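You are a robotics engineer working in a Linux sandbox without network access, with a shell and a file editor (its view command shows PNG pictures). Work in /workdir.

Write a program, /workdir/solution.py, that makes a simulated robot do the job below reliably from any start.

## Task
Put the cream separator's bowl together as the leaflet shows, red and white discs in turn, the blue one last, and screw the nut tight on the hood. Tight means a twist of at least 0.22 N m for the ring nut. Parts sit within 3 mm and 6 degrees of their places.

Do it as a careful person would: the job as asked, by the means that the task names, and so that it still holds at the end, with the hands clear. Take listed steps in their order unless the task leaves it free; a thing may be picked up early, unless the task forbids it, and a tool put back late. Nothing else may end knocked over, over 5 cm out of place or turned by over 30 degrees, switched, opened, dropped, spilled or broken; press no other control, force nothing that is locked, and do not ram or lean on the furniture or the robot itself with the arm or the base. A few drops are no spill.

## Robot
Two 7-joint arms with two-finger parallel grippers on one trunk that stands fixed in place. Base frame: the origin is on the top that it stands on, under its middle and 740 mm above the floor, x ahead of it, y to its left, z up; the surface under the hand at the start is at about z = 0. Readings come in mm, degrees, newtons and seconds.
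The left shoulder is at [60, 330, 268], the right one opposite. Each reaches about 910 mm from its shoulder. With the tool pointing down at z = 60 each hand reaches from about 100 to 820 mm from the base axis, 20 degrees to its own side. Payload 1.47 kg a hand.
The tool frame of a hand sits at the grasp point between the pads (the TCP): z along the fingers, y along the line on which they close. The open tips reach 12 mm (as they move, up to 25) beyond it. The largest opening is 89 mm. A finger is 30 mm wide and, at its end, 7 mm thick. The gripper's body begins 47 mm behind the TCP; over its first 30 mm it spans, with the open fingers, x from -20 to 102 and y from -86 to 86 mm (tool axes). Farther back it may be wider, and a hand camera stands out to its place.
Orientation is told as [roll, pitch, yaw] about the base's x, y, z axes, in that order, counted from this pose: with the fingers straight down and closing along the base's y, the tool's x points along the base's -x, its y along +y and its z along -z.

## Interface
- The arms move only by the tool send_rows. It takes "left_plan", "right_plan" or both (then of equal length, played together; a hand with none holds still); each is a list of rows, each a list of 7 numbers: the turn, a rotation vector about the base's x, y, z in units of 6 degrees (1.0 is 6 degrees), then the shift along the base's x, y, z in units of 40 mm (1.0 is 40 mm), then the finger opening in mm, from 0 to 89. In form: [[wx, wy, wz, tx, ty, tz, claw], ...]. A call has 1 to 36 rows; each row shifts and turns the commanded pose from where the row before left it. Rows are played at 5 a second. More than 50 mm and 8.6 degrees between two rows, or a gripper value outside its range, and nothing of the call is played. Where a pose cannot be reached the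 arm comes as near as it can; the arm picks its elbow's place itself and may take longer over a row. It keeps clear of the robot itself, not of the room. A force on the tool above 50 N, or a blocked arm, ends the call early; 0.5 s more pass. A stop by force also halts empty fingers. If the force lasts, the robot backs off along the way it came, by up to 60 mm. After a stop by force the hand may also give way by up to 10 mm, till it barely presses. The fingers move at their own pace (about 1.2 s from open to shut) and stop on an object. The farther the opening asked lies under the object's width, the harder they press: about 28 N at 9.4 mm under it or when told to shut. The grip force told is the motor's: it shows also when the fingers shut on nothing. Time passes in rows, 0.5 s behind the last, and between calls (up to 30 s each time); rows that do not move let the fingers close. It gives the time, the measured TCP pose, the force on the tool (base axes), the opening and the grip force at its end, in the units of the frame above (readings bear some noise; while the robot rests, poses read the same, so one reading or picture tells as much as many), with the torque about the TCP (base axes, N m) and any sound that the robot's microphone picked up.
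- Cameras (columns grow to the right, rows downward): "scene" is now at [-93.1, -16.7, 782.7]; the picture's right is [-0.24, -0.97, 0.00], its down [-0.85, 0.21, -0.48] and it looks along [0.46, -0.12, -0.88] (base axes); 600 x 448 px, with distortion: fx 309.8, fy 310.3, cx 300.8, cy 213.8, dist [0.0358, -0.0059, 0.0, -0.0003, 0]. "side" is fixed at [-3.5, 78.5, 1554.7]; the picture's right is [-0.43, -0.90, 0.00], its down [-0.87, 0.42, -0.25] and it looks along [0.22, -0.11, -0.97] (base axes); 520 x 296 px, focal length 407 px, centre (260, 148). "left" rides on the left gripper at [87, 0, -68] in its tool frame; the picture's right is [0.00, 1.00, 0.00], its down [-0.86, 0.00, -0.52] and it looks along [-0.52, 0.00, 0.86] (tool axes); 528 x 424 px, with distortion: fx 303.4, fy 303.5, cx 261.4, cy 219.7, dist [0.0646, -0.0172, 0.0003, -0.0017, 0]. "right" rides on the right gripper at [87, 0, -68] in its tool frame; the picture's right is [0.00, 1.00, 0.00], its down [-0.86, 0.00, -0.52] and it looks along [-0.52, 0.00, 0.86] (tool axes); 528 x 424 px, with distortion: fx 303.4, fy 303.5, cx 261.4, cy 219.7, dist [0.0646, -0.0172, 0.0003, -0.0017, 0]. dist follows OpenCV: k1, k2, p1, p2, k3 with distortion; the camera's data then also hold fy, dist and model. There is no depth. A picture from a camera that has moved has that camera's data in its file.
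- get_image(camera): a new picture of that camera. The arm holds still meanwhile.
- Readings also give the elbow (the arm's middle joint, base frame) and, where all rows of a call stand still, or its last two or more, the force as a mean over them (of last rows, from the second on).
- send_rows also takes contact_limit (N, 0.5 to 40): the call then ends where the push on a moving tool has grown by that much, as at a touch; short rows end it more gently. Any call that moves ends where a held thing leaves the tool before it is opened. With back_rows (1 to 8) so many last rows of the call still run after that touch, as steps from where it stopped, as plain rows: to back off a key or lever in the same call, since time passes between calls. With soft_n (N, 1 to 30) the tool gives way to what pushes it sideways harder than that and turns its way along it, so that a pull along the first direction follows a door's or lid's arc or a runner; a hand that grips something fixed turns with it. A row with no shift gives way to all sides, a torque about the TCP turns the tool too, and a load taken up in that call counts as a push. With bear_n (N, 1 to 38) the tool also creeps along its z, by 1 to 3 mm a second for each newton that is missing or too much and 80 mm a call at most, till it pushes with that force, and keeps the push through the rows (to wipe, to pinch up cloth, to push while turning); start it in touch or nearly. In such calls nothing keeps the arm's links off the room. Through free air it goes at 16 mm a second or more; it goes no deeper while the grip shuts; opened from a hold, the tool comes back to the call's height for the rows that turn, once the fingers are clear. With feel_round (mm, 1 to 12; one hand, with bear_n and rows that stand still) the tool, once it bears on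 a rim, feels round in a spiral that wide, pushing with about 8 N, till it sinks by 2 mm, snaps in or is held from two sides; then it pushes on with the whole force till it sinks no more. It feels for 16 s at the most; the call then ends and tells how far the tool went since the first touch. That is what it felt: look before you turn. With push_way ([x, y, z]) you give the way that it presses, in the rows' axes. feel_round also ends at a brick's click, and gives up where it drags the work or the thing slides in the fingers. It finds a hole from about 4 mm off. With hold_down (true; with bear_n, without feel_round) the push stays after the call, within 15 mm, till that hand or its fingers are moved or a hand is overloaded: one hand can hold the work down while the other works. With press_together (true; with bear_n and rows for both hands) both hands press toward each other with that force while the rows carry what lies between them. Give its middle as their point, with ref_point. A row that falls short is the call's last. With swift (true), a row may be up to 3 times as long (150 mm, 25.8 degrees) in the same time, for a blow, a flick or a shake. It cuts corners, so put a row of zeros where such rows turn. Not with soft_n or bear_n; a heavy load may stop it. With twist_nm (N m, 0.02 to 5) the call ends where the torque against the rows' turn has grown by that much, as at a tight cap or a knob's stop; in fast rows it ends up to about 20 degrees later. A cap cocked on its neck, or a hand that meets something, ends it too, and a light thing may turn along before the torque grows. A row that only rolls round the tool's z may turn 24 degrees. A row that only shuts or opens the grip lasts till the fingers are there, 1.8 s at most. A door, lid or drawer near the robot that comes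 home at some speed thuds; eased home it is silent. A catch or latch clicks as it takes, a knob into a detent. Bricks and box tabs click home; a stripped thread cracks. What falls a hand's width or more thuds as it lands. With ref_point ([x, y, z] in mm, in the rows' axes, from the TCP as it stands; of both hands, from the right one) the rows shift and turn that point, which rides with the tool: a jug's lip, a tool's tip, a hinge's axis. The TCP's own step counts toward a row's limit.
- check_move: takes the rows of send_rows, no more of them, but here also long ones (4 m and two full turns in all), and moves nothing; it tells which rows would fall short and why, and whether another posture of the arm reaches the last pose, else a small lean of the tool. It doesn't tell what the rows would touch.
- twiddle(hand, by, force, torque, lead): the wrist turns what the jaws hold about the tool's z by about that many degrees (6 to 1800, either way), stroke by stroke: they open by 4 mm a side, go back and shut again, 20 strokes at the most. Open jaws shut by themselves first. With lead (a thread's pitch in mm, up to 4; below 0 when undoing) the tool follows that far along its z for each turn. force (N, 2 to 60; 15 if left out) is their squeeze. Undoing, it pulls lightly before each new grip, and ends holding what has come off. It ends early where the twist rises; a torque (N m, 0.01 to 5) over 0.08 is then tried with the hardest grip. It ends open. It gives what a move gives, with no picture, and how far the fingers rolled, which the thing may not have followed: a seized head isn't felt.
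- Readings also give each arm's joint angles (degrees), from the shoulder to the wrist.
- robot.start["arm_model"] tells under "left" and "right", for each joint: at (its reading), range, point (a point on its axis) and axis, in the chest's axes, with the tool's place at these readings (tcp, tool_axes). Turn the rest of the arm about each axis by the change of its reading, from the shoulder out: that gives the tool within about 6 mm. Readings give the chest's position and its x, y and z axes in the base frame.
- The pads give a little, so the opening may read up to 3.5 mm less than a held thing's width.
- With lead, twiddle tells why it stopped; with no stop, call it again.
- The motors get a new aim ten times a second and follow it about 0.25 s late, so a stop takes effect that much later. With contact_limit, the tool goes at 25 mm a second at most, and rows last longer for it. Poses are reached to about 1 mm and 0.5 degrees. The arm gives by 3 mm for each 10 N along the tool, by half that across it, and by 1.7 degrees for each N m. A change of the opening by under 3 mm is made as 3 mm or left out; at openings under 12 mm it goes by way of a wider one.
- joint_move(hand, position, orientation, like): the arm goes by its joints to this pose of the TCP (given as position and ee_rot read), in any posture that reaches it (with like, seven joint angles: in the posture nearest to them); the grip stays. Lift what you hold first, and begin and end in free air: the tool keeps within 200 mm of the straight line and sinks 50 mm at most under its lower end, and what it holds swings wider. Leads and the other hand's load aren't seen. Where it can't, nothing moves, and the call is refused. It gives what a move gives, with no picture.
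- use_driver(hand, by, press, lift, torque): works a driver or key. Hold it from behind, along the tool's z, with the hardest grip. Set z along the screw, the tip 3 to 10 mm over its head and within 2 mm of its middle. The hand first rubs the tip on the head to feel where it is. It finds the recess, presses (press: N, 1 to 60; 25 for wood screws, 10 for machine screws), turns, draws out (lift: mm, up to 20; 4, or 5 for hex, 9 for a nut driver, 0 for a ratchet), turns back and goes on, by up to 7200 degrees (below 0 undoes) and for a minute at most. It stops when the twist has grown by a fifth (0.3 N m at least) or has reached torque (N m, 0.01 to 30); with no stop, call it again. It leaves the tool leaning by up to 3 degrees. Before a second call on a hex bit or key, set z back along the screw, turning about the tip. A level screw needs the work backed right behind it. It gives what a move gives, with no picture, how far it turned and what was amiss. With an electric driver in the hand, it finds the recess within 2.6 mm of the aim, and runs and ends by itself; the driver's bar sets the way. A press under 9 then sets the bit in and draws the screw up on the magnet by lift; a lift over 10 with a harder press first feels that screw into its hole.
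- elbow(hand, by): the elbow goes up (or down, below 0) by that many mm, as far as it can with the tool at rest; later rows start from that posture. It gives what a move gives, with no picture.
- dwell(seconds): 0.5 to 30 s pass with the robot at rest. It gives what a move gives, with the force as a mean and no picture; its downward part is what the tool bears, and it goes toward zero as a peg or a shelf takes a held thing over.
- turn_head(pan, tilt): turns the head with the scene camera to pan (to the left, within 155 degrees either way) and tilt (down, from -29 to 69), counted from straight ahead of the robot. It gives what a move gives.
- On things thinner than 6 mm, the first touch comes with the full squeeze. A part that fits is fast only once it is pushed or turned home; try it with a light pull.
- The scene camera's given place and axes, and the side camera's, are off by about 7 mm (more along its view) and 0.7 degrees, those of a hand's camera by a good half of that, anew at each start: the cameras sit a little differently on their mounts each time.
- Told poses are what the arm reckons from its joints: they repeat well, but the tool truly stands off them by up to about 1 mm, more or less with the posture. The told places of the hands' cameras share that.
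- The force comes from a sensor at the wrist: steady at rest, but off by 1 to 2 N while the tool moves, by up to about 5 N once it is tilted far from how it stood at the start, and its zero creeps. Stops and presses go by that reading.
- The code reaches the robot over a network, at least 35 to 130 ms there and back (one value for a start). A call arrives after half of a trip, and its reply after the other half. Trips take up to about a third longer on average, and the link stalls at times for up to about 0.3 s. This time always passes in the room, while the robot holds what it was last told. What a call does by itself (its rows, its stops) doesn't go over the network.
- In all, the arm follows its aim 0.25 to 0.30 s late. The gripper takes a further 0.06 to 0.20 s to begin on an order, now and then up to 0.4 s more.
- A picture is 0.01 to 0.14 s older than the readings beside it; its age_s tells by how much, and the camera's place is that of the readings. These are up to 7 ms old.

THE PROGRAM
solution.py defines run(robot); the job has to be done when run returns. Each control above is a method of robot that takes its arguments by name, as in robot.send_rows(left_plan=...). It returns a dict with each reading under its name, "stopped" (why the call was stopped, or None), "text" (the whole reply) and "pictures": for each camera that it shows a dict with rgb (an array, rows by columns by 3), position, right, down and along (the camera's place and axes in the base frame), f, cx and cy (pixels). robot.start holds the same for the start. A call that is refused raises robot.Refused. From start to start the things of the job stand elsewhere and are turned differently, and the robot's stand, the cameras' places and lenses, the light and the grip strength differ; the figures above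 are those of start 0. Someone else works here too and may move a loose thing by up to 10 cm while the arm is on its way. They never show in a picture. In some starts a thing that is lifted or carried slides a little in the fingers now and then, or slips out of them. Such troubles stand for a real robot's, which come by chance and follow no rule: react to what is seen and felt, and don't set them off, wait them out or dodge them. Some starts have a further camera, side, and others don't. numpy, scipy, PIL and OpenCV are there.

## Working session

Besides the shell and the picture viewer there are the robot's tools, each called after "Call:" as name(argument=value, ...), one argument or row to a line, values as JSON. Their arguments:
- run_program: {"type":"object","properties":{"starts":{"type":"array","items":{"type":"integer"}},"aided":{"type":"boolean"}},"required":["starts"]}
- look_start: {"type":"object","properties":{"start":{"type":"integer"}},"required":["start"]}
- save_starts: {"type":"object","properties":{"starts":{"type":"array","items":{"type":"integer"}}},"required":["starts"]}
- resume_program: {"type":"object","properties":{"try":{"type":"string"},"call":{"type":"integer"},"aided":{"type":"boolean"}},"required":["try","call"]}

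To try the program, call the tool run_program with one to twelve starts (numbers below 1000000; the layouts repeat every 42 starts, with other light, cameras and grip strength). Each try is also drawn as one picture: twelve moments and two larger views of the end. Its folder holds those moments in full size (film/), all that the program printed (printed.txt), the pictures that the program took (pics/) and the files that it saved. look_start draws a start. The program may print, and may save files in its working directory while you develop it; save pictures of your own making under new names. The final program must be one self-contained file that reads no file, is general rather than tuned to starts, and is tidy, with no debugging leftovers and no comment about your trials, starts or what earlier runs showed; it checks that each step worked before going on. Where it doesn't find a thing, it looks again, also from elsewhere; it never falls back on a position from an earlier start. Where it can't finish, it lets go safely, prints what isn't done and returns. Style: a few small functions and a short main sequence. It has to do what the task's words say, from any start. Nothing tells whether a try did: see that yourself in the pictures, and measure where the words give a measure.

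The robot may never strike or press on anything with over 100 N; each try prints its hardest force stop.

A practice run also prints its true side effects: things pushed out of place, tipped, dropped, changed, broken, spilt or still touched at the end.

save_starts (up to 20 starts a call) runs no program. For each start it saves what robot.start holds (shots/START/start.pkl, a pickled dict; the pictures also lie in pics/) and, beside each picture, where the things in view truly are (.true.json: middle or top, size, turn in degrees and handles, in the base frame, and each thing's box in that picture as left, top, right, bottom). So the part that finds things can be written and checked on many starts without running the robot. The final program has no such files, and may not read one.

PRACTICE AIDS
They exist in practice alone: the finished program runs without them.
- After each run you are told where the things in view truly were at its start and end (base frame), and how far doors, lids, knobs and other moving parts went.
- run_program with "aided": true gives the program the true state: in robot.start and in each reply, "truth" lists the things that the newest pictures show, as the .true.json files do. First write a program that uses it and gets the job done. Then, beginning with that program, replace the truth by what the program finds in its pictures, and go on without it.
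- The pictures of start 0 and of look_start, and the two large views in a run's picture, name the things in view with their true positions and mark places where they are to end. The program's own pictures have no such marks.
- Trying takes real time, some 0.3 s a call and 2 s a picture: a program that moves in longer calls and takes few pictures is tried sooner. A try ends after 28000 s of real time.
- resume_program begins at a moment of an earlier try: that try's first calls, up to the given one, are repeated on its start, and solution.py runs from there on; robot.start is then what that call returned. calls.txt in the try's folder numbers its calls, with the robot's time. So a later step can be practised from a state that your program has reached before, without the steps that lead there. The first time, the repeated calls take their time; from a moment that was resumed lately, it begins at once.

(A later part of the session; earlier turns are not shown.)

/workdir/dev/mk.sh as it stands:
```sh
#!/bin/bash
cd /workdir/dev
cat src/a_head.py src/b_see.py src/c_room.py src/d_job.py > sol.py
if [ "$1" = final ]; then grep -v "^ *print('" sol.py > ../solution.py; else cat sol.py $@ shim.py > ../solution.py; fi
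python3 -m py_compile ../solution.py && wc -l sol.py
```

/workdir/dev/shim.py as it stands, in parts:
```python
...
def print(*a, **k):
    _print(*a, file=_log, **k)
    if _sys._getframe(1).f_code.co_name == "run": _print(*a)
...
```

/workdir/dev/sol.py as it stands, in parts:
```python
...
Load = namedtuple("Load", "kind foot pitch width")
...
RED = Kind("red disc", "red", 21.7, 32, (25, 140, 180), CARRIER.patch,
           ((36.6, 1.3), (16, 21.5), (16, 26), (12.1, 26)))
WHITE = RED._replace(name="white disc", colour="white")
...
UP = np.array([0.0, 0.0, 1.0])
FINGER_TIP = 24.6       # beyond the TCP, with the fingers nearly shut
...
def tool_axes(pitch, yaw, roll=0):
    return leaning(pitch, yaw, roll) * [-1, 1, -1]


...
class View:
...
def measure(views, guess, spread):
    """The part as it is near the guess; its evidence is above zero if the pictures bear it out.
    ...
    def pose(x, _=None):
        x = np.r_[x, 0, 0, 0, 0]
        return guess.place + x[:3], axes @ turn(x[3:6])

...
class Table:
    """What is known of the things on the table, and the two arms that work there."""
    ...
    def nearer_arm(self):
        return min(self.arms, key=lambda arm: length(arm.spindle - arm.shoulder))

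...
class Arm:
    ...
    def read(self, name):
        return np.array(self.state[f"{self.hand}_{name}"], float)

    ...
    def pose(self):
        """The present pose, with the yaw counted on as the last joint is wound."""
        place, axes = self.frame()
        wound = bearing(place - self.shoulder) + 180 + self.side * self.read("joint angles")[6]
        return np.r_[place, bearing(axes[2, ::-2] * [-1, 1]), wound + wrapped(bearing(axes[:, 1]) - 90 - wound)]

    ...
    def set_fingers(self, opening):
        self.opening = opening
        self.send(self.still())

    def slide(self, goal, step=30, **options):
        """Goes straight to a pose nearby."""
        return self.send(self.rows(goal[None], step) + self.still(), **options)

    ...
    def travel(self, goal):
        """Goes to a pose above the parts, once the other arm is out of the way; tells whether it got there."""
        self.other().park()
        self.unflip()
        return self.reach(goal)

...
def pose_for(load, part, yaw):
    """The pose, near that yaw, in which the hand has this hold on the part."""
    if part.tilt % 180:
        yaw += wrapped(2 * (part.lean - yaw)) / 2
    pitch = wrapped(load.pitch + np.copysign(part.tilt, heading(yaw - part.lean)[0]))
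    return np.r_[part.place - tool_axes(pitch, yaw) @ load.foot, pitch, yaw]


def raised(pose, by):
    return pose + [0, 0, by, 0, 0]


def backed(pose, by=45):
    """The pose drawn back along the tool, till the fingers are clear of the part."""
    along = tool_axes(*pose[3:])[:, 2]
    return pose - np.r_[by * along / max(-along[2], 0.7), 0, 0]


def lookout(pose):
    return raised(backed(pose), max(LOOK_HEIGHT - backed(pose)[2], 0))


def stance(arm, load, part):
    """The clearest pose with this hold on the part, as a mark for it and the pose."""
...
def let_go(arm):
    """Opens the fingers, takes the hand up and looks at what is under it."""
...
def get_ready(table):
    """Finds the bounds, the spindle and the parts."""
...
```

View /workdir/dev/leaflets.png

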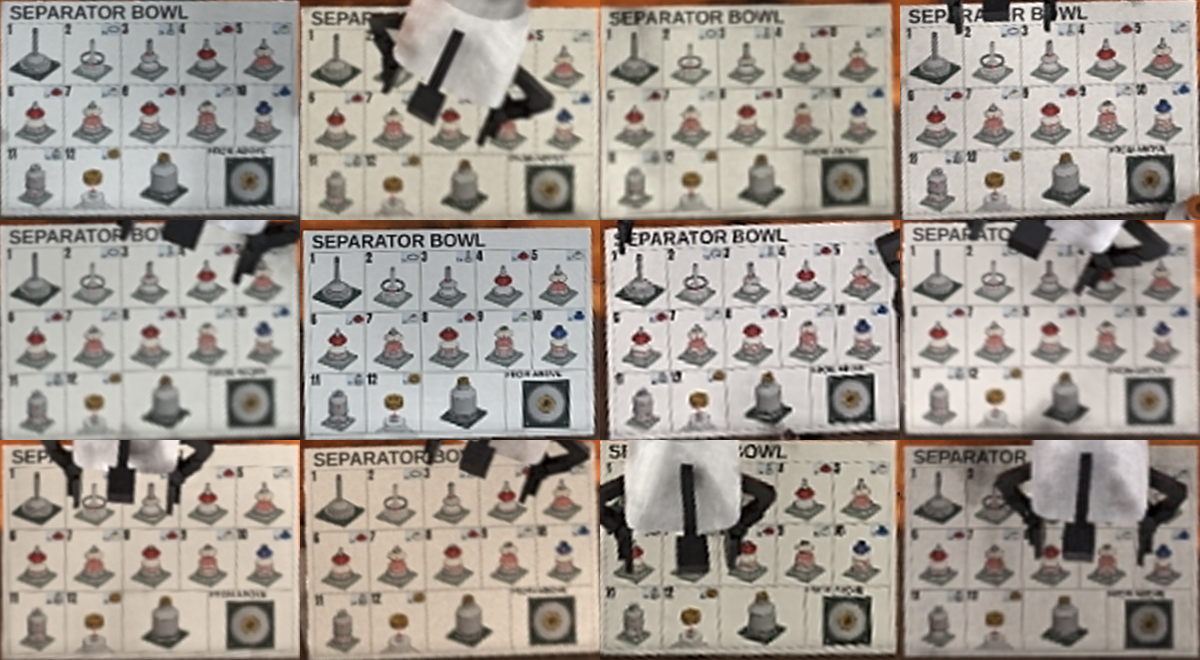

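Call:
run_program(
  starts=[1260,1263,1265,1267,1269,1272,1275,1278,1280,1284,1287,1289],
)

```text
start 1260: the program ran to its end; ended at 795 s after 367 calls; force stops 0; side effects: none; picture: runs/034_start1260/film.png
truly, at the start (base frame, mm): sealing ring middle [162.0, -162.0, 4.0], turned -108.0 degrees; disc carrier middle [448.0, -25.0, 42.0], turned -82.0 degrees; ribbed disc middle [222.0, -6.0, 13.0], turned -114.0 degrees; smooth disc middle [135.0, -455.0, 13.0], turned 30.0 degrees; ribbed disc middle [286.0, -374.0, 13.0], turned 72.0 degrees; smooth disc middle [421.0, 179.0, 13.0], turned 148.0 degrees; ribbed disc middle [278.0, 112.0, 13.0], turned -128.0 degrees; smooth disc middle [315.0, -539.0, 13.0], turned -64.0 degrees; cream disc middle [585.0, 213.0, 18.0], turned -146.0 degrees; bowl hood middle [434.0, -313.0, 52.0], turned 82.0 degrees; ring nut middle [503.0, -178.0, 8.0], turned 122.0 degrees
truly, at the end (base frame, mm): sealing ring middle [330.0, -201.0, 24.0], turned 12.0 degrees; disc carrier middle [330.0, -200.0, 76.0], turned -94.0 degrees; ribbed disc middle [330.0, -200.0, 71.0], turned -117.0 degrees; smooth disc middle [329.0, -200.0, 79.0], turned 115.0 degrees; ribbed disc middle [329.0, -200.0, 87.0], turned 118.0 degrees; smooth disc middle [329.0, -200.0, 95.0], turned 108.0 degrees; ribbed disc middle [330.0, -200.0, 55.0], turned -144.0 degrees; smooth disc middle [329.0, -200.0, 63.0], turned 1.0 degrees; cream disc middle [330.0, -200.0, 107.0], turned 164.0 degrees; bowl hood middle [331.0, -200.0, 80.0], turned 104.0 degrees; ring nut middle [330.0, -200.0, 140.0], turned 9.0 degrees

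start 1263: the program ran to its end; ended at 788 s after 384 calls; force stops 0; side effects: none; picture: runs/034_start1263/film.png
truly, at the start (base frame, mm): sealing ring middle [141.0, 94.0, 4.0], turned 52.0 degrees; disc carrier middle [249.0, -84.0, 42.0], turned 72.0 degrees; ribbed disc middle [443.0, 506.0, 13.0], turned -174.0 degrees; smooth disc middle [389.0, 51.0, 13.0], turned 141.0 degrees; ribbed disc middle [366.0, -269.0, 13.0], turned 2.0 degrees; smooth disc middle [270.0, 513.0, 13.0], turned -112.0 degrees; ribbed disc middle [235.0, 364.0, 13.0], turned 49.0 degrees; smooth disc middle [270.0, -229.0, 13.0], turned 106.0 degrees; cream disc middle [391.0, 388.0, 18.0], turned 99.0 degrees; bowl hood middle [387.0, -96.0, 52.0], turned -175.0 degrees; ring nut middle [158.0, -217.0, 8.0], turned -114.0 degrees; separator leaflet middle [578.0, 78.0, 133.0], turned -96.0 degrees
truly, at the end (base frame, mm): sealing ring middle [280.0, 50.0, 24.0], turned 1.0 degrees; disc carrier middle [280.0, 50.0, 76.0], turned 99.0 degrees; ribbed disc middle [280.0, 49.0, 71.0], turned 109.0 degrees; smooth disc middle [280.0, 50.0, 63.0], turned 120.0 degrees; ribbed disc middle [280.0, 49.0, 87.0], turned 51.0 degrees; smooth disc middle [280.0, 49.0, 79.0], turned 155.0 degrees; ribbed disc middle [280.0, 50.0, 55.0], turned -6.0 degrees; smooth disc middle [280.0, 49.0, 95.0], turned 124.0 degrees; cream disc middle [280.0, 49.0, 107.0], turned 37.0 degrees; bowl hood middle [279.0, 50.0, 80.0], turned -151.0 degrees; ring nut middle [280.0, 50.0, 140.0], turned 93.0 degrees

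start 1265: the program ran to its end; ended at 893 s after 416 calls; force stops 0; side effects: none; picture: runs/034_start1265/film.png
truly, at the start (base frame, mm): sealing ring middle [233.0, 78.0, 4.0], turned -106.0 degrees; disc carrier middle [467.0, -78.0, 42.0], turned -17.0 degrees; ribbed disc middle [195.0, -48.0, 13.0], turned 4.0 degrees; smooth disc middle [219.0, -457.0, 13.0], turned -87.0 degrees; ribbed disc middle [281.0, -287.0, 13.0], turned 2.0 degrees; smooth disc middle [385.0, 44.0, 13.0], turned 162.0 degrees; ribbed disc middle [347.0, 252.0, 13.0], turned -85.0 degrees; smooth disc middle [381.0, -436.0, 13.0], turned -77.0 degrees; cream disc middle [476.0, 280.0, 18.0], turned -10.0 degrees; bowl hood middle [547.0, -352.0, 52.0], turned -129.0 degrees; ring nut middle [416.0, -187.0, 8.0], turned -32.0 degrees
truly, at the end (base frame, mm): sealing ring middle [330.0, -100.0, 24.0], turned -161.0 degrees; disc carrier middle [330.0, -101.0, 76.0], turned -8.0 degrees; ribbed disc middle [330.0, -100.0, 55.0], turned -29.0 degrees; smooth disc middle [330.0, -100.0, 95.0], turned -9.0 degrees; ribbed disc middle [330.0, -101.0, 71.0], turned 15.0 degrees; smooth disc middle [330.0, -101.0, 63.0], turned 148.0 degrees; ribbed disc middle [330.0, -101.0, 87.0], turned 41.0 degrees; smooth disc middle [330.0, -100.0, 79.0], turned -18.0 degrees; cream disc middle [330.0, -101.0, 107.0], turned -58.0 degrees; bowl hood middle [330.0, -100.0, 80.0], turned -86.0 degrees; ring nut middle [330.0, -100.0, 140.0], turned -78.0 degrees

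start 1267: the program ran to its end; ended at 749 s after 346 calls; force stops 0; side effects: none; picture: runs/034_start1267/film.png
truly, at the start (base frame, mm): sealing ring middle [270.0, -55.0, 4.0], turned 77.0 degrees; disc carrier middle [210.0, -182.0, 42.0], turned -2.0 degrees; ribbed disc middle [140.0, -28.0, 13.0], turned -12.0 degrees; smooth disc middle [218.0, -315.0, 13.0], turned 72.0 degrees; ribbed disc middle [493.0, -507.0, 13.0], turned 175.0 degrees; smooth disc middle [328.0, 85.0, 13.0], turned -92.0 degrees; ribbed disc middle [203.0, 144.0, 13.0], turned -145.0 degrees; smooth disc middle [357.0, -670.0, 13.0], turned 150.0 degrees; cream disc middle [466.0, 166.0, 18.0], turned 87.0 degrees; bowl hood middle [426.0, -75.0, 52.0], turned 44.0 degrees; ring nut middle [359.0, -359.0, 8.0], turned -107.0 degrees; separator leaflet middle [638.0, -173.0, 133.0], turned -91.0 degrees
truly, at the end (base frame, mm): sealing ring middle [329.0, -200.0, 24.0], turned 101.0 degrees; disc carrier middle [330.0, -200.0, 76.0], turned 9.0 degrees; ribbed disc middle [330.0, -200.0, 55.0], turned -21.0 degrees; smooth disc middle [330.0, -201.0, 95.0], turned 93.0 degrees; ribbed disc middle [330.0, -200.0, 87.0], turned -137.0 degrees; smooth disc middle [329.0, -200.0, 63.0], turned -111.0 degrees; ribbed disc middle [330.0, -200.0, 71.0], turned 168.0 degrees; smooth disc middle [330.0, -200.0, 79.0], turned -136.0 degrees; cream disc middle [329.0, -201.0, 107.0], turned 46.0 degrees; bowl hood middle [330.0, -201.0, 80.0], turned 35.0 degrees; ring nut middle [330.0, -200.0, 140.0], turned 178.0 degrees

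start 1269: the program ran to its end; ended at 705 s after 323 calls; force stops 0; side effects: none; picture: runs/034_start1269/film.png
truly, at the start (base frame, mm): sealing ring middle [239.0, 158.0, 4.0], turned -145.0 degrees; disc carrier middle [377.0, -48.0, 42.0], turned 81.0 degrees; ribbed disc middle [365.0, 105.0, 13.0], turned 74.0 degrees; smooth disc middle [225.0, -470.0, 13.0], turned -134.0 degrees; ribbed disc middle [452.0, -255.0, 13.0], turned -175.0 degrees; smooth disc middle [113.0, -82.0, 13.0], turned -138.0 degrees; ribbed disc middle [492.0, 222.0, 13.0], turned -63.0 degrees; smooth disc middle [501.0, -649.0, 13.0], turned -9.0 degrees; cream disc middle [527.0, 61.0, 18.0], turned -8.0 degrees; bowl hood middle [419.0, -391.0, 52.0], turned 32.0 degrees; ring nut middle [227.0, -253.0, 8.0], turned 13.0 degrees; separator leaflet middle [633.0, -221.0, 133.0], turned -93.0 degrees
truly, at the end (base frame, mm): sealing ring middle [330.0, -200.0, 24.0], turned -170.0 degrees; disc carrier middle [330.0, -200.0, 76.0], turned 60.0 degrees; ribbed disc middle [330.0, -201.0, 87.0], turned 46.0 degrees; smooth disc middle [330.0, -200.0, 79.0], turned -69.0 degrees; ribbed disc middle [330.0, -200.0, 71.0], turned 178.0 degrees; smooth disc middle [329.0, -200.0, 63.0], turned -120.0 degrees; ribbed disc middle [329.0, -200.0, 55.0], turned -112.0 degrees; smooth disc middle [330.0, -200.0, 95.0], turned 57.0 degrees; cream disc middle [329.0, -200.0, 107.0], turned -62.0 degrees; bowl hood middle [330.0, -199.0, 80.0], turned 68.0 degrees; ring nut middle [330.0, -200.0, 140.0], turned 145.0 degrees

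start 1272: the program ran to its end; ended at 1162 s after 568 calls; force stops 0; side effects: none; picture: runs/034_start1272/film.png
truly, at the start (base frame, mm): sealing ring middle [194.0, -184.0, 4.0], turned -18.0 degrees; disc carrier middle [317.0, -48.0, 42.0], turned 85.0 degrees; ribbed disc middle [128.0, -62.0, 13.0], turned 127.0 degrees; smooth disc middle [549.0, -464.0, 13.0], turned 54.0 degrees; ribbed disc middle [697.0, -276.0, 13.0], turned 24.0 degrees; smooth disc middle [124.0, 187.0, 13.0], turned 133.0 degrees; ribbed disc middle [277.0, 68.0, 13.0], turned 53.0 degrees; smooth disc middle [828.0, -452.0, 13.0], turned 66.0 degrees; cream disc middle [309.0, 187.0, 18.0], turned 30.0 degrees; bowl hood middle [467.0, -299.0, 52.0], turned -40.0 degrees; ring nut middle [342.0, -326.0, 8.0], turned 146.0 degrees; separator leaflet middle [557.0, 33.0, 133.0], turned -50.0 degrees
truly, at the end (base frame, mm): sealing ring middle [375.0, -190.0, 24.0], turned 11.0 degrees; disc carrier middle [375.0, -190.0, 76.0], turned 60.0 degrees; ribbed disc middle [375.0, -190.0, 71.0], turned 133.0 degrees; smooth disc middle [375.0, -191.0, 63.0], turned 96.0 degrees; ribbed disc middle [375.0, -191.0, 87.0], turned 47.0 degrees; smooth disc middle [375.0, -191.0, 95.0], turned 23.0 degrees; ribbed disc middle [375.0, -190.0, 55.0], turned 51.0 degrees; smooth disc middle [375.0, -190.0, 79.0], turned 40.0 degrees; cream disc middle [375.0, -190.0, 107.0], turned 0.0 degrees; bowl hood middle [375.0, -192.0, 80.0], turned -22.0 degrees; ring nut middle [375.0, -191.0, 140.0], turned 71.0 degrees; separator leaflet middle [557.0, 33.0, 133.0], turned -50.0 degrees

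start 1275: the program ran to its end; ended at 737 s after 344 calls; force stops 0; side effects: none; picture: runs/034_start1275/film.png
truly, at the start (base frame, mm): sealing ring middle [175.0, -277.0, 4.0], turned -178.0 degrees; disc carrier middle [438.0, -210.0, 42.0], turned 132.0 degrees; ribbed disc middle [310.0, 23.0, 13.0], turned -149.0 degrees; smooth disc middle [219.0, -479.0, 13.0], turned 84.0 degrees; ribbed disc middle [411.0, -410.0, 13.0], turned -100.0 degrees; smooth disc middle [447.0, 75.0, 13.0], turned 38.0 degrees; ribbed disc middle [451.0, -79.0, 13.0], turned 159.0 degrees; smooth disc middle [512.0, -606.0, 13.0], turned 162.0 degrees; cream disc middle [202.0, -77.0, 18.0], turned 175.0 degrees; bowl hood middle [351.0, -522.0, 52.0], turned -7.0 degrees; ring nut middle [422.0, -316.0, 8.0], turned 68.0 degrees
truly, at the end (base frame, mm): sealing ring middle [330.0, -200.0, 24.0], turned -99.0 degrees; disc carrier middle [330.0, -200.0, 76.0], turned 139.0 degrees; ribbed disc middle [330.0, -200.0, 87.0], turned -162.0 degrees; smooth disc middle [331.0, -200.0, 63.0], turned -104.0 degrees; ribbed disc middle [330.0, -201.0, 71.0], turned -100.0 degrees; smooth disc middle [330.0, -200.0, 79.0], turned 8.0 degrees; ribbed disc middle [330.0, -200.0, 55.0], turned 153.0 degrees; smooth disc middle [331.0, -199.0, 95.0], turned -145.0 degrees; cream disc middle [331.0, -200.0, 107.0], turned 140.0 degrees; bowl hood middle [330.0, -200.0, 80.0], turned 52.0 degrees; ring nut middle [330.0, -200.0, 140.0], turned 3.0 degrees

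start 1278: the program ran to its end; ended at 729 s after 337 calls; force stops 0; side effects: none; picture: runs/034_start1278/film.png
truly, at the start (base frame, mm): sealing ring middle [130.0, 116.0, 4.0], turned -34.0 degrees; disc carrier middle [571.0, 501.0, 42.0], turned 107.0 degrees; ribbed disc middle [269.0, 352.0, 13.0], turned -114.0 degrees; smooth disc middle [194.0, -138.0, 13.0], turned -40.0 degrees; ribbed disc middle [412.0, -188.0, 13.0], turned 9.0 degrees; smooth disc middle [431.0, 24.0, 13.0], turned 146.0 degrees; ribbed disc middle [273.0, 493.0, 13.0], turned 108.0 degrees; smooth disc middle [194.0, -278.0, 13.0], turned 29.0 degrees; cream disc middle [418.0, 391.0, 18.0], turned -120.0 degrees; bowl hood middle [357.0, 229.0, 52.0], turned -85.0 degrees; ring nut middle [320.0, -98.0, 8.0], turned -28.0 degrees; separator leaflet middle [644.0, 131.0, 133.0], turned -84.0 degrees
truly, at the end (base frame, mm): sealing ring middle [331.0, 100.0, 24.0], turned -76.0 degrees; disc carrier middle [330.0, 100.0, 76.0], turned 48.0 degrees; ribbed disc middle [330.0, 99.0, 55.0], turned -160.0 degrees; smooth disc middle [330.0, 100.0, 79.0], turned -6.0 degrees; ribbed disc middle [330.0, 100.0, 87.0], turned 45.0 degrees; smooth disc middle [331.0, 99.0, 63.0], turned 143.0 degrees; ribbed disc middle [331.0, 100.0, 71.0], turned 30.0 degrees; smooth disc middle [330.0, 100.0, 95.0], turned 42.0 degrees; cream disc middle [330.0, 100.0, 107.0], turned -171.0 degrees; bowl hood middle [330.0, 100.0, 80.0], turned -106.0 degrees; ring nut middle [330.0, 100.0, 140.0], turned -103.0 degrees

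start 1280: the program ran to its end; ended at 759 s after 345 calls; force stops 0; side effects: none; picture: runs/034_start1280/film.png
truly, at the start (base frame, mm): sealing ring middle [139.0, -177.0, 4.0], turned -139.0 degrees; disc carrier middle [427.0, -41.0, 42.0], turned 2.0 degrees; ribbed disc middle [219.0, 101.0, 13.0], turned 61.0 degrees; smooth disc middle [452.0, -240.0, 13.0], turned 145.0 degrees; ribbed disc middle [210.0, -386.0, 13.0], turned -80.0 degrees; smooth disc middle [575.0, 205.0, 13.0], turned -92.0 degrees; ribbed disc middle [359.0, 137.0, 13.0], turned -162.0 degrees; smooth disc middle [337.0, -321.0, 13.0], turned -62.0 degrees; cream disc middle [470.0, 67.0, 18.0], turned 2.0 degrees; bowl hood middle [448.0, -510.0, 52.0], turned 140.0 degrees; ring nut middle [450.0, -382.0, 8.0], turned -33.0 degrees; separator leaflet middle [625.0, -189.0, 133.0], turned -89.0 degrees
truly, at the end (base frame, mm): sealing ring middle [330.0, -200.0, 24.0], turned -104.0 degrees; disc carrier middle [330.0, -200.0, 76.0], turned -7.0 degrees; ribbed disc middle [330.0, -200.0, 87.0], turned 49.0 degrees; smooth disc middle [330.0, -201.0, 79.0], turned 148.0 degrees; ribbed disc middle [330.0, -201.0, 55.0], turned -40.0 degrees; smooth disc middle [330.0, -200.0, 95.0], turned -141.0 degrees; ribbed disc middle [330.0, -201.0, 71.0], turned 164.0 degrees; smooth disc middle [330.0, -200.0, 63.0], turned -5.0 degrees; cream disc middle [330.0, -201.0, 107.0], turned -8.0 degrees; bowl hood middle [330.0, -200.0, 80.0], turned -169.0 degrees; ring nut middle [330.0, -200.0, 140.0], turned -77.0 degrees

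start 1284: the program ran to its end; ended at 836 s after 397 calls; force stops 0; side effects: none; picture: runs/034_start1284/film.png
truly, at the start (base frame, mm): sealing ring middle [121.0, -102.0, 4.0], turned -123.0 degrees; disc carrier middle [144.0, 181.0, 42.0], turned -164.0 degrees; ribbed disc middle [470.0, 197.0, 13.0], turned 3.0 degrees; smooth disc middle [177.0, -279.0, 13.0], turned -108.0 degrees; ribbed disc middle [351.0, -390.0, 13.0], turned 171.0 degrees; smooth disc middle [259.0, 103.0, 13.0], turned 53.0 degrees; ribbed disc middle [266.0, 353.0, 13.0], turned 77.0 degrees; smooth disc middle [231.0, -399.0, 13.0], turned -171.0 degrees; cream disc middle [408.0, 396.0, 18.0], turned -109.0 degrees; bowl hood middle [379.0, -524.0, 52.0], turned 81.0 degrees; ring nut middle [263.0, -252.0, 8.0], turned -177.0 degrees; separator leaflet middle [495.0, -91.0, 133.0], turned -80.0 degrees
truly, at the end (base frame, mm): sealing ring middle [281.0, -50.0, 24.0], turned -35.0 degrees; disc carrier middle [280.0, -50.0, 76.0], turned -168.0 degrees; ribbed disc middle [280.0, -49.0, 71.0], turned -129.0 degrees; smooth disc middle [280.0, -50.0, 79.0], turned -74.0 degrees; ribbed disc middle [280.0, -50.0, 87.0], turned -176.0 degrees; smooth disc middle [280.0, -50.0, 63.0], turned 43.0 degrees; ribbed disc middle [280.0, -49.0, 55.0], turned 11.0 degrees; smooth disc middle [279.0, -50.0, 95.0], turned -94.0 degrees; cream disc middle [280.0, -50.0, 107.0], turned -180.0 degrees; bowl hood middle [280.0, -50.0, 80.0], turned 164.0 degrees; ring nut middle [280.0, -50.0, 140.0], turned 103.0 degrees

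start 1287: the program ran to its end; ended at 802 s after 360 calls; force stops 0; side effects: none; picture: runs/034_start1287/film.png
truly, at the start (base frame, mm): sealing ring middle [271.0, -47.0, 4.0], turned 43.0 degrees; disc carrier middle [458.0, -171.0, 42.0], turned -30.0 degrees; ribbed disc middle [289.0, 115.0, 13.0], turned -6.0 degrees; smooth disc middle [424.0, -517.0, 13.0], turned -88.0 degrees; ribbed disc middle [111.0, -186.0, 13.0], turned -123.0 degrees; smooth disc middle [403.0, 29.0, 13.0], turned -135.0 degrees; ribbed disc middle [348.0, 282.0, 13.0], turned -164.0 degrees; smooth disc middle [281.0, -453.0, 13.0], turned 9.0 degrees; cream disc middle [528.0, 202.0, 18.0], turned 89.0 degrees; bowl hood middle [419.0, -300.0, 52.0], turned -28.0 degrees; ring nut middle [311.0, -292.0, 8.0], turned 42.0 degrees; separator leaflet middle [659.0, -180.0, 133.0], turned -91.0 degrees
truly, at the end (base frame, mm): sealing ring middle [331.0, -150.0, 24.0], turned 50.0 degrees; ribbed disc middle [330.0, -150.0, 71.0], turned -23.0 degrees; smooth disc middle [329.0, -150.0, 95.0], turned -27.0 degrees; ribbed disc middle [329.0, -150.0, 87.0], turned -154.0 degrees; smooth disc middle [330.0, -150.0, 63.0], turned -154.0 degrees; ribbed disc middle [330.0, -150.0, 55.0], turned 147.0 degrees; smooth disc middle [330.0, -150.0, 79.0], turned 73.0 degrees; cream disc middle [330.0, -150.0, 107.0], turned 44.0 degrees; bowl hood middle [331.0, -150.0, 80.0], turned -1.0 degrees; ring nut middle [330.0, -150.0, 140.0], turned -42.0 degrees

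start 1289: the program ran to its end; ended at 770 s after 358 calls; force stops 0; side effects: none; picture: runs/034_start1289/film.png
truly, at the start (base frame, mm): sealing ring middle [165.0, 63.0, 4.0], turned -152.0 degrees; disc carrier middle [466.0, 97.0, 42.0], turned 171.0 degrees; ribbed disc middle [297.0, 149.0, 13.0], turned -138.0 degrees; smooth disc middle [258.0, -263.0, 13.0], turned -172.0 degrees; ribbed disc middle [468.0, -365.0, 13.0], turned -105.0 degrees; smooth disc middle [409.0, 303.0, 13.0], turned -129.0 degrees; ribbed disc middle [282.0, 458.0, 13.0], turned 157.0 degrees; smooth disc middle [199.0, -452.0, 13.0], turned -16.0 degrees; cream disc middle [453.0, 414.0, 18.0], turned 15.0 degrees; bowl hood middle [444.0, -139.0, 52.0], turned 164.0 degrees; ring nut middle [342.0, -275.0, 8.0], turned 54.0 degrees; separator leaflet middle [638.0, 54.0, 133.0], turned -94.0 degrees
truly, at the end (base frame, mm): sealing ring middle [331.0, 0.0, 24.0], turned 167.0 degrees; disc carrier middle [330.0, 0.0, 76.0], turned 150.0 degrees; ribbed disc middle [331.0, 0.0, 55.0], turned -153.0 degrees; smooth disc middle [331.0, 0.0, 79.0], turned -171.0 degrees; ribbed disc middle [331.0, 1.0, 71.0], turned -50.0 degrees; smooth disc middle [331.0, 0.0, 63.0], turned -170.0 degrees; ribbed disc middle [330.0, 1.0, 87.0], turned 76.0 degrees; smooth disc middle [330.0, -1.0, 95.0], turned 79.0 degrees; cream disc middle [331.0, 0.0, 107.0], turned -48.0 degrees; bowl hood middle [330.0, 0.0, 80.0], turned -172.0 degrees; ring nut middle [330.0, 0.0, 140.0], turned -31.0 degrees
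```

```bash
cd /workdir/dev && N=22 W=200 ./sm $(cd ../runs; ls -d 034_*)
```

```text
== 034_start1260: 12 plans, 1 unflips, lowers 1 1 1 1 1 1 1 1 1 1 1, torque 1/4
[180] pick>lift>slide t318 r [221.3 -6.7 206.6] [-0.1 0. -116.8] w 17.5 heard: thud | STOP the held thing left the tool
== 034_start1263: 12 plans, 1 unflips, lowers 1 1 1 1 1 1 1 1 1 1 1, torque 1/4
set down [261.7 -91.2 33.3 -27. 150.1] 28.71146374497512
== 034_start1265: 14 plans, 1 unflips, lowers 1 1 1 1 1 1 1 1 1 1 1, torque 1/4
last look white disc [383.8 44.7 0.] ev -inf
[252] travel>reach>follow t453 l [382.1 129.4 210.9] [0.3 0.1 148.4] w 18.2 heard: thud | STOP the held thing left the tool
rests False red disc [329.8 -100.1 74.] ev -inf
plan red disc [403.6 207.8 26.2] tilt 180 lean 115 ev 3.1 [(-26, 'left', 180, 190), (-28, 'right', 180, 237), (-31, 'left', 165, 190)]
offer red disc [260. 0. 330.] tilt 90 lean -90 ev 0.0 (np.float64(30.198572088338853), array([260. , 4. , 330.1, 90. , 90.])) (np.float64(30.27129468136455), array([260. , -46.3, 330. , 90. , 270.]))
set down [230.3 -0.2 48.4 0. 242.7] 30.96681127801895
== 034_start1267: 12 plans, 0 unflips, lowers 1 1 1 1 1 1 1 1 1 1 1, torque 1/4
[117] travel>reach>follow t196 l [216.5 -184.3 204.3] [-0.3 -0.1 103.1] w 88.4 row 4 (row 4: the arm would meet the other arm; short by 9.0 mm and 3.0 degrees)
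== 034_start1269: 12 plans, 0 unflips, lowers 1 1 1 1 1 1 1 1 1 1 1, torque 1/4
last look sealing ring [238.8 155.6 0.] ev -inf
[295] travel>reach>follow t509 l [236.7 -243.9 200.7] [0. 0.1 -104.2] w 88.8 row 6 (row 6: the arm would meet the other arm; short by 11.0 mm and 0.0 degrees)
== 034_start1272: 18 plans, 0 unflips, lowers 1 1 1 1 1 1 1 1 1 1 1, torque 1/4
rests False red disc [374.6 -190.8 57.6] ev 1.3
[292] pick>grip>set_fingers t518 l [113.3 186.1 54.8] [-0.4 -26.5 110.7] w 18.0 STOP the held thing left the tool
[395] pick>lift>slide t702 l [112.8 194. 55.] [0. -27. 111.4] w 17.6 STOP CONTACT
[428] travel>reach>follow t758 l [159.6 100.7 216.4] [-0.3 -27. 132.3] w 18.4 heard: thud | STOP the held thing left the tool
rests False white disc [375.1 -191. 82.] ev -inf
[460] pick>lift>slide t809 l [48. 178.5 54.8] [0.3 -26.4 124.4] w 18.4 STOP CONTACT
== 034_start1275: 11 plans, 1 unflips, lowers 1 1 1 1 1 1 1 1 1 1 1, torque 1/4
== 034_start1278: 11 plans, 1 unflips, lowers 1 1 1 1 1 1 1 1 1 1 1, torque 1/4
== 034_start1280: 11 plans, 1 unflips, lowers 1 1 1 1 1 1 1 1 1 1 1, torque 1/4
== 034_start1284: 12 plans, 0 unflips, lowers 1 1 1 1 1 1 1 1 1 1 1, torque 1/4
== 034_start1287: 13 plans, 0 unflips, lowers 1 1 1 1 1 1 1 1 1 1 1, torque 1/4
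[146] pick>grip>set_fingers t268 r [111.3 -181.4 54.7] [0.2 -26.7 -109.3] w 18.1 STOP the held thing left the tool
[231] pick>lift>slide t429 r [109. -189. 57.9] [0. -26.7 -108.4] w 18.1 STOP the held thing left the tool
== 034_start1289: 11 plans, 1 unflips, lowers 1 1 1 1 1 1 1 1 1 1 1, torque 1/4
```

```bash
cd /workdir/runs && python3 - <<'EOF'
import glob,re,collections
rows=collections.defaultdict(list)
for f in sorted(glob.glob('02[3-9]_*/log.txt')+glob.glob('03*/log.txt')):
    L=open(f).read().split('\n'); kind=None
    for i,l in enumerate(L):
        if l.startswith('last look'): kind=' '.join(l.split()[2:4]); tilt='tilt' in l
        if 'pick>grip>set_fingers' in l and not tilt:
            v=[[float(x) for x in b.split()] for b in re.findall(r'\[([-0-9. ]+)\]',l)[1:4]]
            w=float(re.search(r' w ([0-9.]+)',l).group(1))
            w2=[float(re.search(r' w ([0-9.]+)',m).group(1)) for m in L[i+1:i+3] if 'lift' in m]
            k='disc' if kind.endswith(' disc') else kind
            rows[k,abs(round(v[1][1]/3)*3)].append((f[:14].replace('_start',':').split('/')[0],v[0][2],v[2][2],w,w2[-1] if w2 else None))
import numpy as np
for k in sorted(rows):
    r=rows[k]; print(k,len(r),'z',np.percentile([x[1] for x in r],[0,50,100]),'Fz',np.percentile([x[2] for x in r],[0,50,90,100]).round(1),'w',np.percentile([x[3] for x in r],[0,10,50,100]).round(1),'lost',sum(x[4] is None or x[4]<x[3]-3 or x[3]<np.median([y[3] for y in r])-4 for x in r))
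print(rows['disc',27])
EOF
```

```text
('disc', 0) 223 z [45.4 46.5 49.4] Fz [-1.5  0.3  0.7  1.2] w [17.7 30.7 31.6 32.1] lost 6
('disc', 15) 51 z [48.9 49.6 52. ] Fz [-0.3  0.4  0.9  2.6] w [17.6 30.4 31.4 32. ] lost 1
('disc', 27) 51 z [49.9 50.8 55.1] Fz [-1.5  0.7  3.4 14.6] w [13.7 18.1 30.8 32.1] lost 12
('disc carrier', 0) 93 z [ 89.2  90.5 135. ] Fz [-0.6  0.2  1.1  1.7] w [ 8.4 22.3 22.5 23.8] lost 3
('disc carrier', 15) 10 z [92.4 92.9 93.4] Fz [-0.1  0.2  0.9  1.1] w [ 9.6 21.3 22.8 23.6] lost 2
('disc carrier', 27) 3 z [94.4 94.6 95.1] Fz [0.3 0.4 0.7 0.8] w [7.9 8.  8.4 9.1] lost 3
('hood [', 0) 36 z [113.9 114.6 115.5] Fz [-2.2  0.2  0.6  0.8] w [42.5 42.7 43.4 44.2] lost 0
('hood [', 15) 1 z [118. 118. 118.] Fz [0.7 0.7 0.7 0.7] w [42.2 42.2 42.2 42.2] lost 0
('hood [357.5', 0) 1 z [114.1 114.1 114.1] Fz [0.3 0.3 0.3 0.3] w [43.5 43.5 43.5 43.5] lost 0
('hood [357.9', 0) 1 z [114.1 114.1 114.1] Fz [0.3 0.3 0.3 0.3] w [43.6 43.6 43.6 43.6] lost 0
('hood [358.', 0) 1 z [115.2 115.2 115.2] Fz [0.1 0.1 0.1 0.1] w [43.7 43.7 43.7 43.7] lost 0
('hood [387.5', 0) 1 z [115. 115. 115.] Fz [-0.1 -0.1 -0.1 -0.1] w [44.1 44.1 44.1 44.1] lost 0
('hood [426.1', 0) 1 z [114.8 114.8 114.8] Fz [0.5 0.5 0.5 0.5] w [43.1 43.1 43.1 43.1] lost 0
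('hood [468.8', 0) 1 z [114.3 114.3 114.3] Fz [-0.1 -0.1 -0.1 -0.1] w [28.4 28.4 28.4 28.4] lost 1
('hood [471.7', 0) 1 z [115.1 115.1 115.1] Fz [0.5 0.5 0.5 0.5] w [43.2 43.2 43.2 43.2] lost 0
('ring nut', 0) 44 z [27.8 28.7 29.5] Fz [-1.9  0.4  0.8  1.1] w [34.  34.3 35.4 36.1] lost 0
('ring nut', 15) 4 z [31.6  31.85 32.3 ] Fz [-0.1  0.6  0.7  0.8] w [34.3 34.5 35.  35.2] lost 0
('ring nut', 27) 5 z [32.2 32.5 33.3] Fz [0.  0.6 0.8 0.8] w [34.9 35.  35.1 36.1] lost 0
('sealing ring', 45) 64 z [28.1 28.8 65. ] Fz [-1.6  0.5  2.1  3.4] w [0.  6.4 7.2 7.8] lost 4
[('023:18', 50.0, -0.8, 31.3, 31.3), ('023:19', 50.5, 0.0, 32.0, 32.0), ('023:20', 50.8, 2.0, 30.7, 30.7), ('023:22', 53.4, 0.6, 30.8, 30.8), ('023:23', 50.8, 0.2, 30.8, 30.8), ('023:23', 50.7, 0.2, 30.8, 30.8), ('028:0', 55.1, 1.2, 18.1, None), ('028:0', 51.2, 0.1, 31.5, 17.7), ('028:0', 50.4, 0.2, 30.8, 30.8), ('028:2', 50.1, 0.1, 32.1, 32.1), ('028:2', 50.3, -0.1, 31.5, 31.5), ('028:24', 50.9, 2.2, 31.2, 30.7), ('028:27', 51.0, 2.3, 30.8, 30.8), ('028:28', 49.9, 0.6, 32.0, 32.0), ('028:29', 51.0, 3.4, 31.3, 30.9), ('031:424', 50.2, 0.2, 30.4, 30.4), ('031:426', 51.0, 0.8, 31.9, 31.9), ('031:431', 55.0, 2.3, 17.6, None), ('031:431', 50.2, 0.5, 31.6, 31.6), ('031:434', 50.0, -0.5, 30.7, 30.7), ('031:437', 50.5, 0.6, 30.7, 30.7), ('031:442', 52.5, 1.0, 31.7, 31.7), ('031:443', 50.7, 0.4, 30.7, 30.7), ('031:443', 50.4, 0.0, 30.7, 30.7), ('031:852', 50.4, 0.2, 31.8, 31.8), ('031:852', 51.2, 1.4, 30.3, 30.3), ('031:858', 50.8, 0.7, 30.8, 30.8), ('032:424', 50.8, 0.1, 30.4, 30.4), ('032:431', 50.3, 0.3, 32.1, 32.1), ('032:434', 50.6, -0.7, 30.7, 30.7), ('034:1260', 50.9, 0.0, 32.0, 32.0), ('034:1263', 50.4, 0.7, 31.2, 31.2), ('034:1267', 49.9, -0.7, 18.0, None), ('034:1267', 50.8, 0.0, 31.9, 31.9), ('034:1272', 54.7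, 14.6, 13.7, None), ('034:1272', 53.9, 7.1, 18.4, None), ('034:1272', 54.8, 1.6, 18.0, None), ('034:1272', 50.7, -1.5, 30.8, 30.8), ('034:1272', 54.2, 10.2, 16.4, None), ('034:1272', 51.6, 2.3, 30.8, 17.6), ('034:1272', 51.1, 1.6, 30.8, 30.8), ('034:1272', 51.6, 2.7, 30.8, 18.4), ('034:1272', 50.7, -0.1, 30.8, 30.8), ('034:1272', 53.0, 0.7, 30.8, 30.8), ('034:1278', 50.8, 1.1, 30.8, 30.8), ('034:1280', 50.9, 1.5, 30.8, 30.8), ('034:1284', 51.0, 2.1, 30.7, 30.7), ('034:1287', 54.7, 3.5, 18.1, None), ('034:1287', 51.4, 3.8, 31.2, 18.1), ('034:1287', 50.9, 1.1, 30.8, 30.8), ('034:1289', 51.1, 1.7, 31.2, 30.4)]
```

```bash
cd /workdir/runs && for f in 02[3-9]_*/log.txt 03*/log.txt; do awk -v F=${f%/log.txt} '/^last look/{k=$0} /pick>grip>set_fingers/{ if (k ~ /carrier/ && k !~ /tilt/ && $0 ~ / w [0-9]\.[0-9]/) print F, k, substr($0,1,120)}' $f; done; cd ../dev; cat > x_hold.py <<'EOF'


def run(robot):
    table = Table(robot)
    get_ready(table)
    arm = table.nearer_arm()
    discs = [p for p in table.parts if p.kind in (RED, WHITE)]
    def mk(kind, pitch, off, h):
        return Load(kind, np.array([-off * np.sign(pitch), 0, FINGER_TIP]) - h * UP @ tool_axes(pitch, 0), pitch, kind.width)
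    part = max(discs, key=lambda p: stance(arm, mk(p.kind, -27, 11, 23), p)[0])
    yaw = stance(arm, mk(part.kind, -27, 11, 23), part)[1][4]
    arm.travel(lookout(pose_for(mk(part.kind, -27, 11, 23), part, yaw)))
    for off in (11, 7, 3):
        for h in (19.5, 20.5, 21.5, 22.5, 23.5, 24.5):
            load = mk(part.kind, -27, off, h)
            arm.opening = 50
            arm.slide(backed(pose_for(load, part, yaw)), contact_limit=4)
            view = arm.view()
            t = min((t for t in robot.truth if 'disc' in t['name']), key=lambda t: np.hypot(*(part.place[:2] - t['centre'][:2])))
            part = measure([view], part._replace(place=np.r_[t['centre'][:2], 0.]), (3, 3))
            goal = pose_for(load, part, yaw)
            arm.slide(goal, contact_limit=4); z0 = arm.pose()[2]
            arm.set_fingers(18); w, z1, F = arm.read('grip_width'), arm.pose()[2], arm.read('ft_force')
            arm.slide(raised(goal, 8)); arm.view()
            t2 = min((t for t in robot.truth if 'disc' in t['name']), key=lambda t: np.hypot(*(part.place[:2] - t['centre'][:2])))
            print(f"off {off} h {h}: zerr {z0 - goal[2]:.1f} rise {z1 - z0:.1f} Fz {F[2]} w {w} {arm.read('grip_width')} moved {np.array(t2['centre']) - t['centre']} tilt {t2['tilt']}")
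            arm.slide(raised(goal, -2), contact_limit=3)
            arm.set_fingers(50)
    let_go(arm)
EOF
./mk.sh x_hold.py
```

```text
024_start24 last look disc carrier [258.9 102.1   0. ] ev -0.1 [136] pick>grip>set_fingers t241 l [258.8 101.5  90. ] [ -0.2  -0.4 141.2] F [ 0.3 -0.5  0.2] w 8.9 J [ 36 -18  14 161  
024_start24 last look disc carrier [ 177. -279.    0.] ev -0.0 [150] pick>grip>set_fingers t267 r [ 179.3 -278.2   94.6] [   0.1  -27.  -157.2] F [0.4 0.  0.4] w 9.1 J [-12 -42  40 16
024_start24 last look disc carrier [259.7 102.1   0. ] ev 0.5 [187] pick>grip>set_fingers t340 r [259.6 102.   89.2] [   0.     0.1 -144.9] F [0.3 0.  0. ] w 8.4 J [ 28  16  38 126 -
024_start24 last look disc carrier [ 177.1 -279.1    0. ] ev -0.2 [246] pick>grip>set_fingers t451 r [ 178.2 -278.6   95.1] [   0.   -27.1 -156.9] F [0.8 0.1 0.3] w 8.4 J [ 12 -35  13 17
024_start24 last look disc carrier [258.9 102.1   0. ] ev -0.2 [289] pick>grip>set_fingers t531 l [258.7 101.8  90.7] [  0.    0.  141.3] F [ 0.3 -1.1  0.8] w 8.4 J [ 29 -20  22 161  
024_start24 last look disc carrier [ 177.1 -278.8    0. ] ev -0.1 [324] pick>grip>set_fingers t596 r [ 178.6 -278.1   94.4] [   0.1  -26.9 -157.6] F [1.2 0.  0.8] w 7.9 J [  3 -36  23 17
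024_start24 last look disc carrier [259.  102.5   0. ] ev 0.6 [389] pick>grip>set_fingers t722 l [263.2 101.4  92.4] [ -0.4  15.1 171.3] F [ 0.7 -0.9  0.3] w 9.6 J [ 37 -26  19 170  
1064 sol.py
```

Call:
run_program(
  starts=[1272,1287],
  aided=true,
)

```text
start 1272: the program ran to its end; ended at 354 s after 236 calls; force stops 0; side effects: none; picture: runs/035_start1272/film.png
truly, at the start (base frame, mm): sealing ring middle [194.0, -184.0, 4.0], turned -18.0 degrees; disc carrier middle [317.0, -48.0, 42.0], turned 85.0 degrees; ribbed disc middle [128.0, -62.0, 13.0], turned 127.0 degrees; smooth disc middle [549.0, -464.0, 13.0], turned 54.0 degrees; ribbed disc middle [697.0, -276.0, 13.0], turned 24.0 degrees; smooth disc middle [124.0, 187.0, 13.0], turned 133.0 degrees; ribbed disc middle [277.0, 68.0, 13.0], turned 53.0 degrees; smooth disc middle [828.0, -452.0, 13.0], turned 66.0 degrees; cream disc middle [309.0, 187.0, 18.0], turned 30.0 degrees; bowl hood middle [467.0, -299.0, 52.0], turned -40.0 degrees; ring nut middle [342.0, -326.0, 8.0], turned 146.0 degrees; separator leaflet middle [557.0, 33.0, 133.0], turned -50.0 degrees
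truly, at the end (base frame, mm): sealing ring middle [194.0, -184.0, 4.0], turned -18.0 degrees; disc carrier middle [317.0, -48.0, 42.0], turned 85.0 degrees; ribbed disc middle [128.0, -62.0, 13.0], turned 127.0 degrees; smooth disc middle [540.0, -461.0, 13.0], turned 56.0 degrees; ribbed disc middle [697.0, -276.0, 13.0], turned 24.0 degrees; smooth disc middle [124.0, 187.0, 13.0], turned 133.0 degrees; ribbed disc middle [277.0, 68.0, 13.0], turned 53.0 degrees; smooth disc middle [828.0, -452.0, 13.0], turned 66.0 degrees; cream disc middle [309.0, 187.0, 18.0], turned 30.0 degrees; bowl hood middle [467.0, -299.0, 52.0], turned -40.0 degrees; ring nut middle [342.0, -326.0, 8.0], turned 146.0 degrees; separator leaflet middle [557.0, 33.0, 133.0], turned -50.0 degrees
off 11 h 19.5: zerr -0.2 rise 3.2 Fz 5.3 w 30.4 30.4 moved [-1.  1.  2.] tilt 0
off 11 h 20.5: zerr 0.6 rise 1.3 Fz 2.1 w 30.4 30.4 moved [-1. -1.  4.] tilt 1
off 11 h 21.5: zerr 0.2 rise 0.6 Fz 2.7 w 30.4 30.4 moved [-1.  1.  6.] tilt 0
off 11 h 22.5: zerr -0.4 rise 0.1 Fz -0.4 w 30.4 30.4 moved [0. 0. 8.] tilt 0
off 11 h 23.5: zerr -0.0 rise 0.1 Fz -0.5 w 30.4 30.4 moved [1. 0. 8.] tilt 0
off 11 h 24.5: zerr 0.5 rise 0.1 Fz -0.4 w 30.4 30.4 moved [-1.  0.  8.] tilt 0
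off 7 h 19.5: zerr 0.0 rise 2.3 Fz 3.0 w 30.4 30.4 moved [-4.  1.  3.] tilt 0
off 7 h 20.5: zerr 0.4 rise 1.5 Fz 1.8 w 30.4 30.4 moved [-3.  0.  4.] tilt 0
off 7 h 21.5: zerr 0.5 rise 0.6 Fz 1.6 w 30.4 30.4 moved [-2.  1.  6.] tilt 0
off 7 h 22.5: zerr -0.6 rise 1.1 Fz 0.9 w 30.4 30.4 moved [-1.  0.  7.] tilt 0
off 7 h 23.5: zerr -0.3 rise -0.1 Fz -1.0 w 30.4 30.4 moved [0. 0. 9.] tilt 0
off 7 h 24.5: zerr -0.5 rise 0.1 Fz -0.9 w 30.4 30.4 moved [0. 1. 9.] tilt 0
off 3 h 19.5: zerr 0.4 rise 2.2 Fz 4.4 w 30.4 30.4 moved [-3.  1.  3.] tilt 0
off 3 h 20.5: zerr 0.9 rise 1.1 Fz 1.4 w 30.4 30.4 moved [-2.  1.  4.] tilt 0
off 3 h 21.5: zerr -0.3 rise 1.1 Fz 1.6 w 30.4 30.4 moved [-3.  0.  6.] tilt 0
off 3 h 22.5: zerr 0.1 rise 0.4 Fz 0.0 w 30.4 30.4 moved [0. 1. 7.] tilt 0
off 3 h 23.5: zerr 0.5 rise 0.1 Fz -0.9 w 30.4 30.4 moved [0. 0. 7.] tilt 0
off 3 h 24.5: zerr -0.1 rise 0.0 Fz -0.6 w 30.4 30.4 moved [1. 0. 8.] tilt 1

start 1287: the program ran to its end; ended at 350 s after 228 calls; force stops 0; side effects: none; picture: runs/035_start1287/film.png
truly, at the start (base frame, mm): sealing ring middle [271.0, -47.0, 4.0], turned 43.0 degrees; disc carrier middle [458.0, -171.0, 42.0], turned -30.0 degrees; ribbed disc middle [289.0, 115.0, 13.0], turned -6.0 degrees; smooth disc middle [424.0, -517.0, 13.0], turned -88.0 degrees; ribbed disc middle [111.0, -186.0, 13.0], turned -123.0 degrees; smooth disc middle [403.0, 29.0, 13.0], turned -135.0 degrees; ribbed disc middle [348.0, 282.0, 13.0], turned -164.0 degrees; smooth disc middle [281.0, -453.0, 13.0], turned 9.0 degrees; cream disc middle [528.0, 202.0, 18.0], turned 89.0 degrees; bowl hood middle [419.0, -300.0, 52.0], turned -28.0 degrees; ring nut middle [311.0, -292.0, 8.0], turned 42.0 degrees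; separator leaflet middle [659.0, -180.0, 133.0], turned -91.0 degrees
truly, at the end (base frame, mm): sealing ring middle [271.0, -47.0, 4.0], turned 43.0 degrees; disc carrier middle [458.0, -171.0, 42.0], turned -30.0 degrees; ribbed disc middle [289.0, 115.0, 13.0], turned -6.0 degrees; smooth disc middle [407.0, -512.0, 13.0], turned -99.0 degrees; ribbed disc middle [111.0, -186.0, 13.0], turned -123.0 degrees; smooth disc middle [403.0, 29.0, 13.0], turned -135.0 degrees; ribbed disc middle [348.0, 282.0, 13.0], turned -164.0 degrees; smooth disc middle [281.0, -453.0, 13.0], turned 9.0 degrees; cream disc middle [528.0, 202.0, 18.0], turned 89.0 degrees; bowl hood middle [419.0, -300.0, 52.0], turned -28.0 degrees; ring nut middle [311.0, -292.0, 8.0], turned 42.0 degrees; separator leaflet middle [659.0, -180.0, 133.0], turned -91.0 degrees
off 11 h 19.5: zerr 0.4 rise 1.6 Fz 3.5 w 31.6 31.6 moved [-1.  1.  4.] tilt 1
off 11 h 20.5: zerr 0.3 rise 0.6 Fz 3.2 w 31.6 31.6 moved [0. 0. 7.] tilt 1
off 11 h 21.5: zerr -0.4 rise 0.7 Fz 2.3 w 31.6 31.6 moved [-1.  0.  7.] tilt 1
off 11 h 22.5: zerr 0.7 rise 0.2 Fz 0.7 w 31.6 31.6 moved [ 1. -1.  7.] tilt 1
off 11 h 23.5: zerr -0.5 rise 0.0 Fz 0.4 w 31.6 31.6 moved [0. 0. 8.] tilt 0
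off 11 h 24.5: zerr -0.1 rise 0.2 Fz 1.0 w 30.8 30.8 moved [-1.  1.  8.] tilt 0
off 7 h 19.5: zerr -0.2 rise 2.2 Fz 4.7 w 31.6 31.6 moved [-1.  1.  3.] tilt 2
off 7 h 20.5: zerr -0.4 rise 1.8 Fz 4.7 w 31.6 31.6 moved [-1.  1.  5.] tilt 2
off 7 h 21.5: zerr -0.4 rise 1.3 Fz 3.1 w 30.8 30.8 moved [-2.  1.  6.] tilt 1
off 7 h 22.5: zerr -0.1 rise 0.5 Fz 1.7 w 30.8 30.8 moved [-1.  0.  8.] tilt 0
off 7 h 23.5: zerr -0.3 rise 0.1 Fz 0.7 w 30.8 30.8 moved [ 0. -1.  9.] tilt 0
off 7 h 24.5: zerr 0.3 rise 0.1 Fz 0.7 w 30.4 30.4 moved [0. 0. 7.] tilt 0
off 3 h 19.5: zerr -0.2 rise 2.2 Fz 4.8 w 30.8 30.8 moved [-3.  1.  4.] tilt 1
off 3 h 20.5: zerr -0.5 rise 2.3 Fz 4.4 w 30.4 30.4 moved [-3.  1.  4.] tilt 1
off 3 h 21.5: zerr -0.4 rise 1.4 Fz 3.3 w 30.4 30.4 moved [-3.  1.  6.] tilt 0
off 3 h 22.5: zerr -0.3 rise 1.1 Fz 3.1 w 30.4 30.4 moved [0. 0. 6.] tilt 0
off 3 h 23.5: zerr 0.0 rise 0.1 Fz 0.7 w 30.4 30.4 moved [1. 0. 8.] tilt 0
off 3 h 24.5: zerr -0.7 rise 0.1 Fz 0.7 w 30.4 30.4 moved [-1.  0.  9.] tilt 0
```

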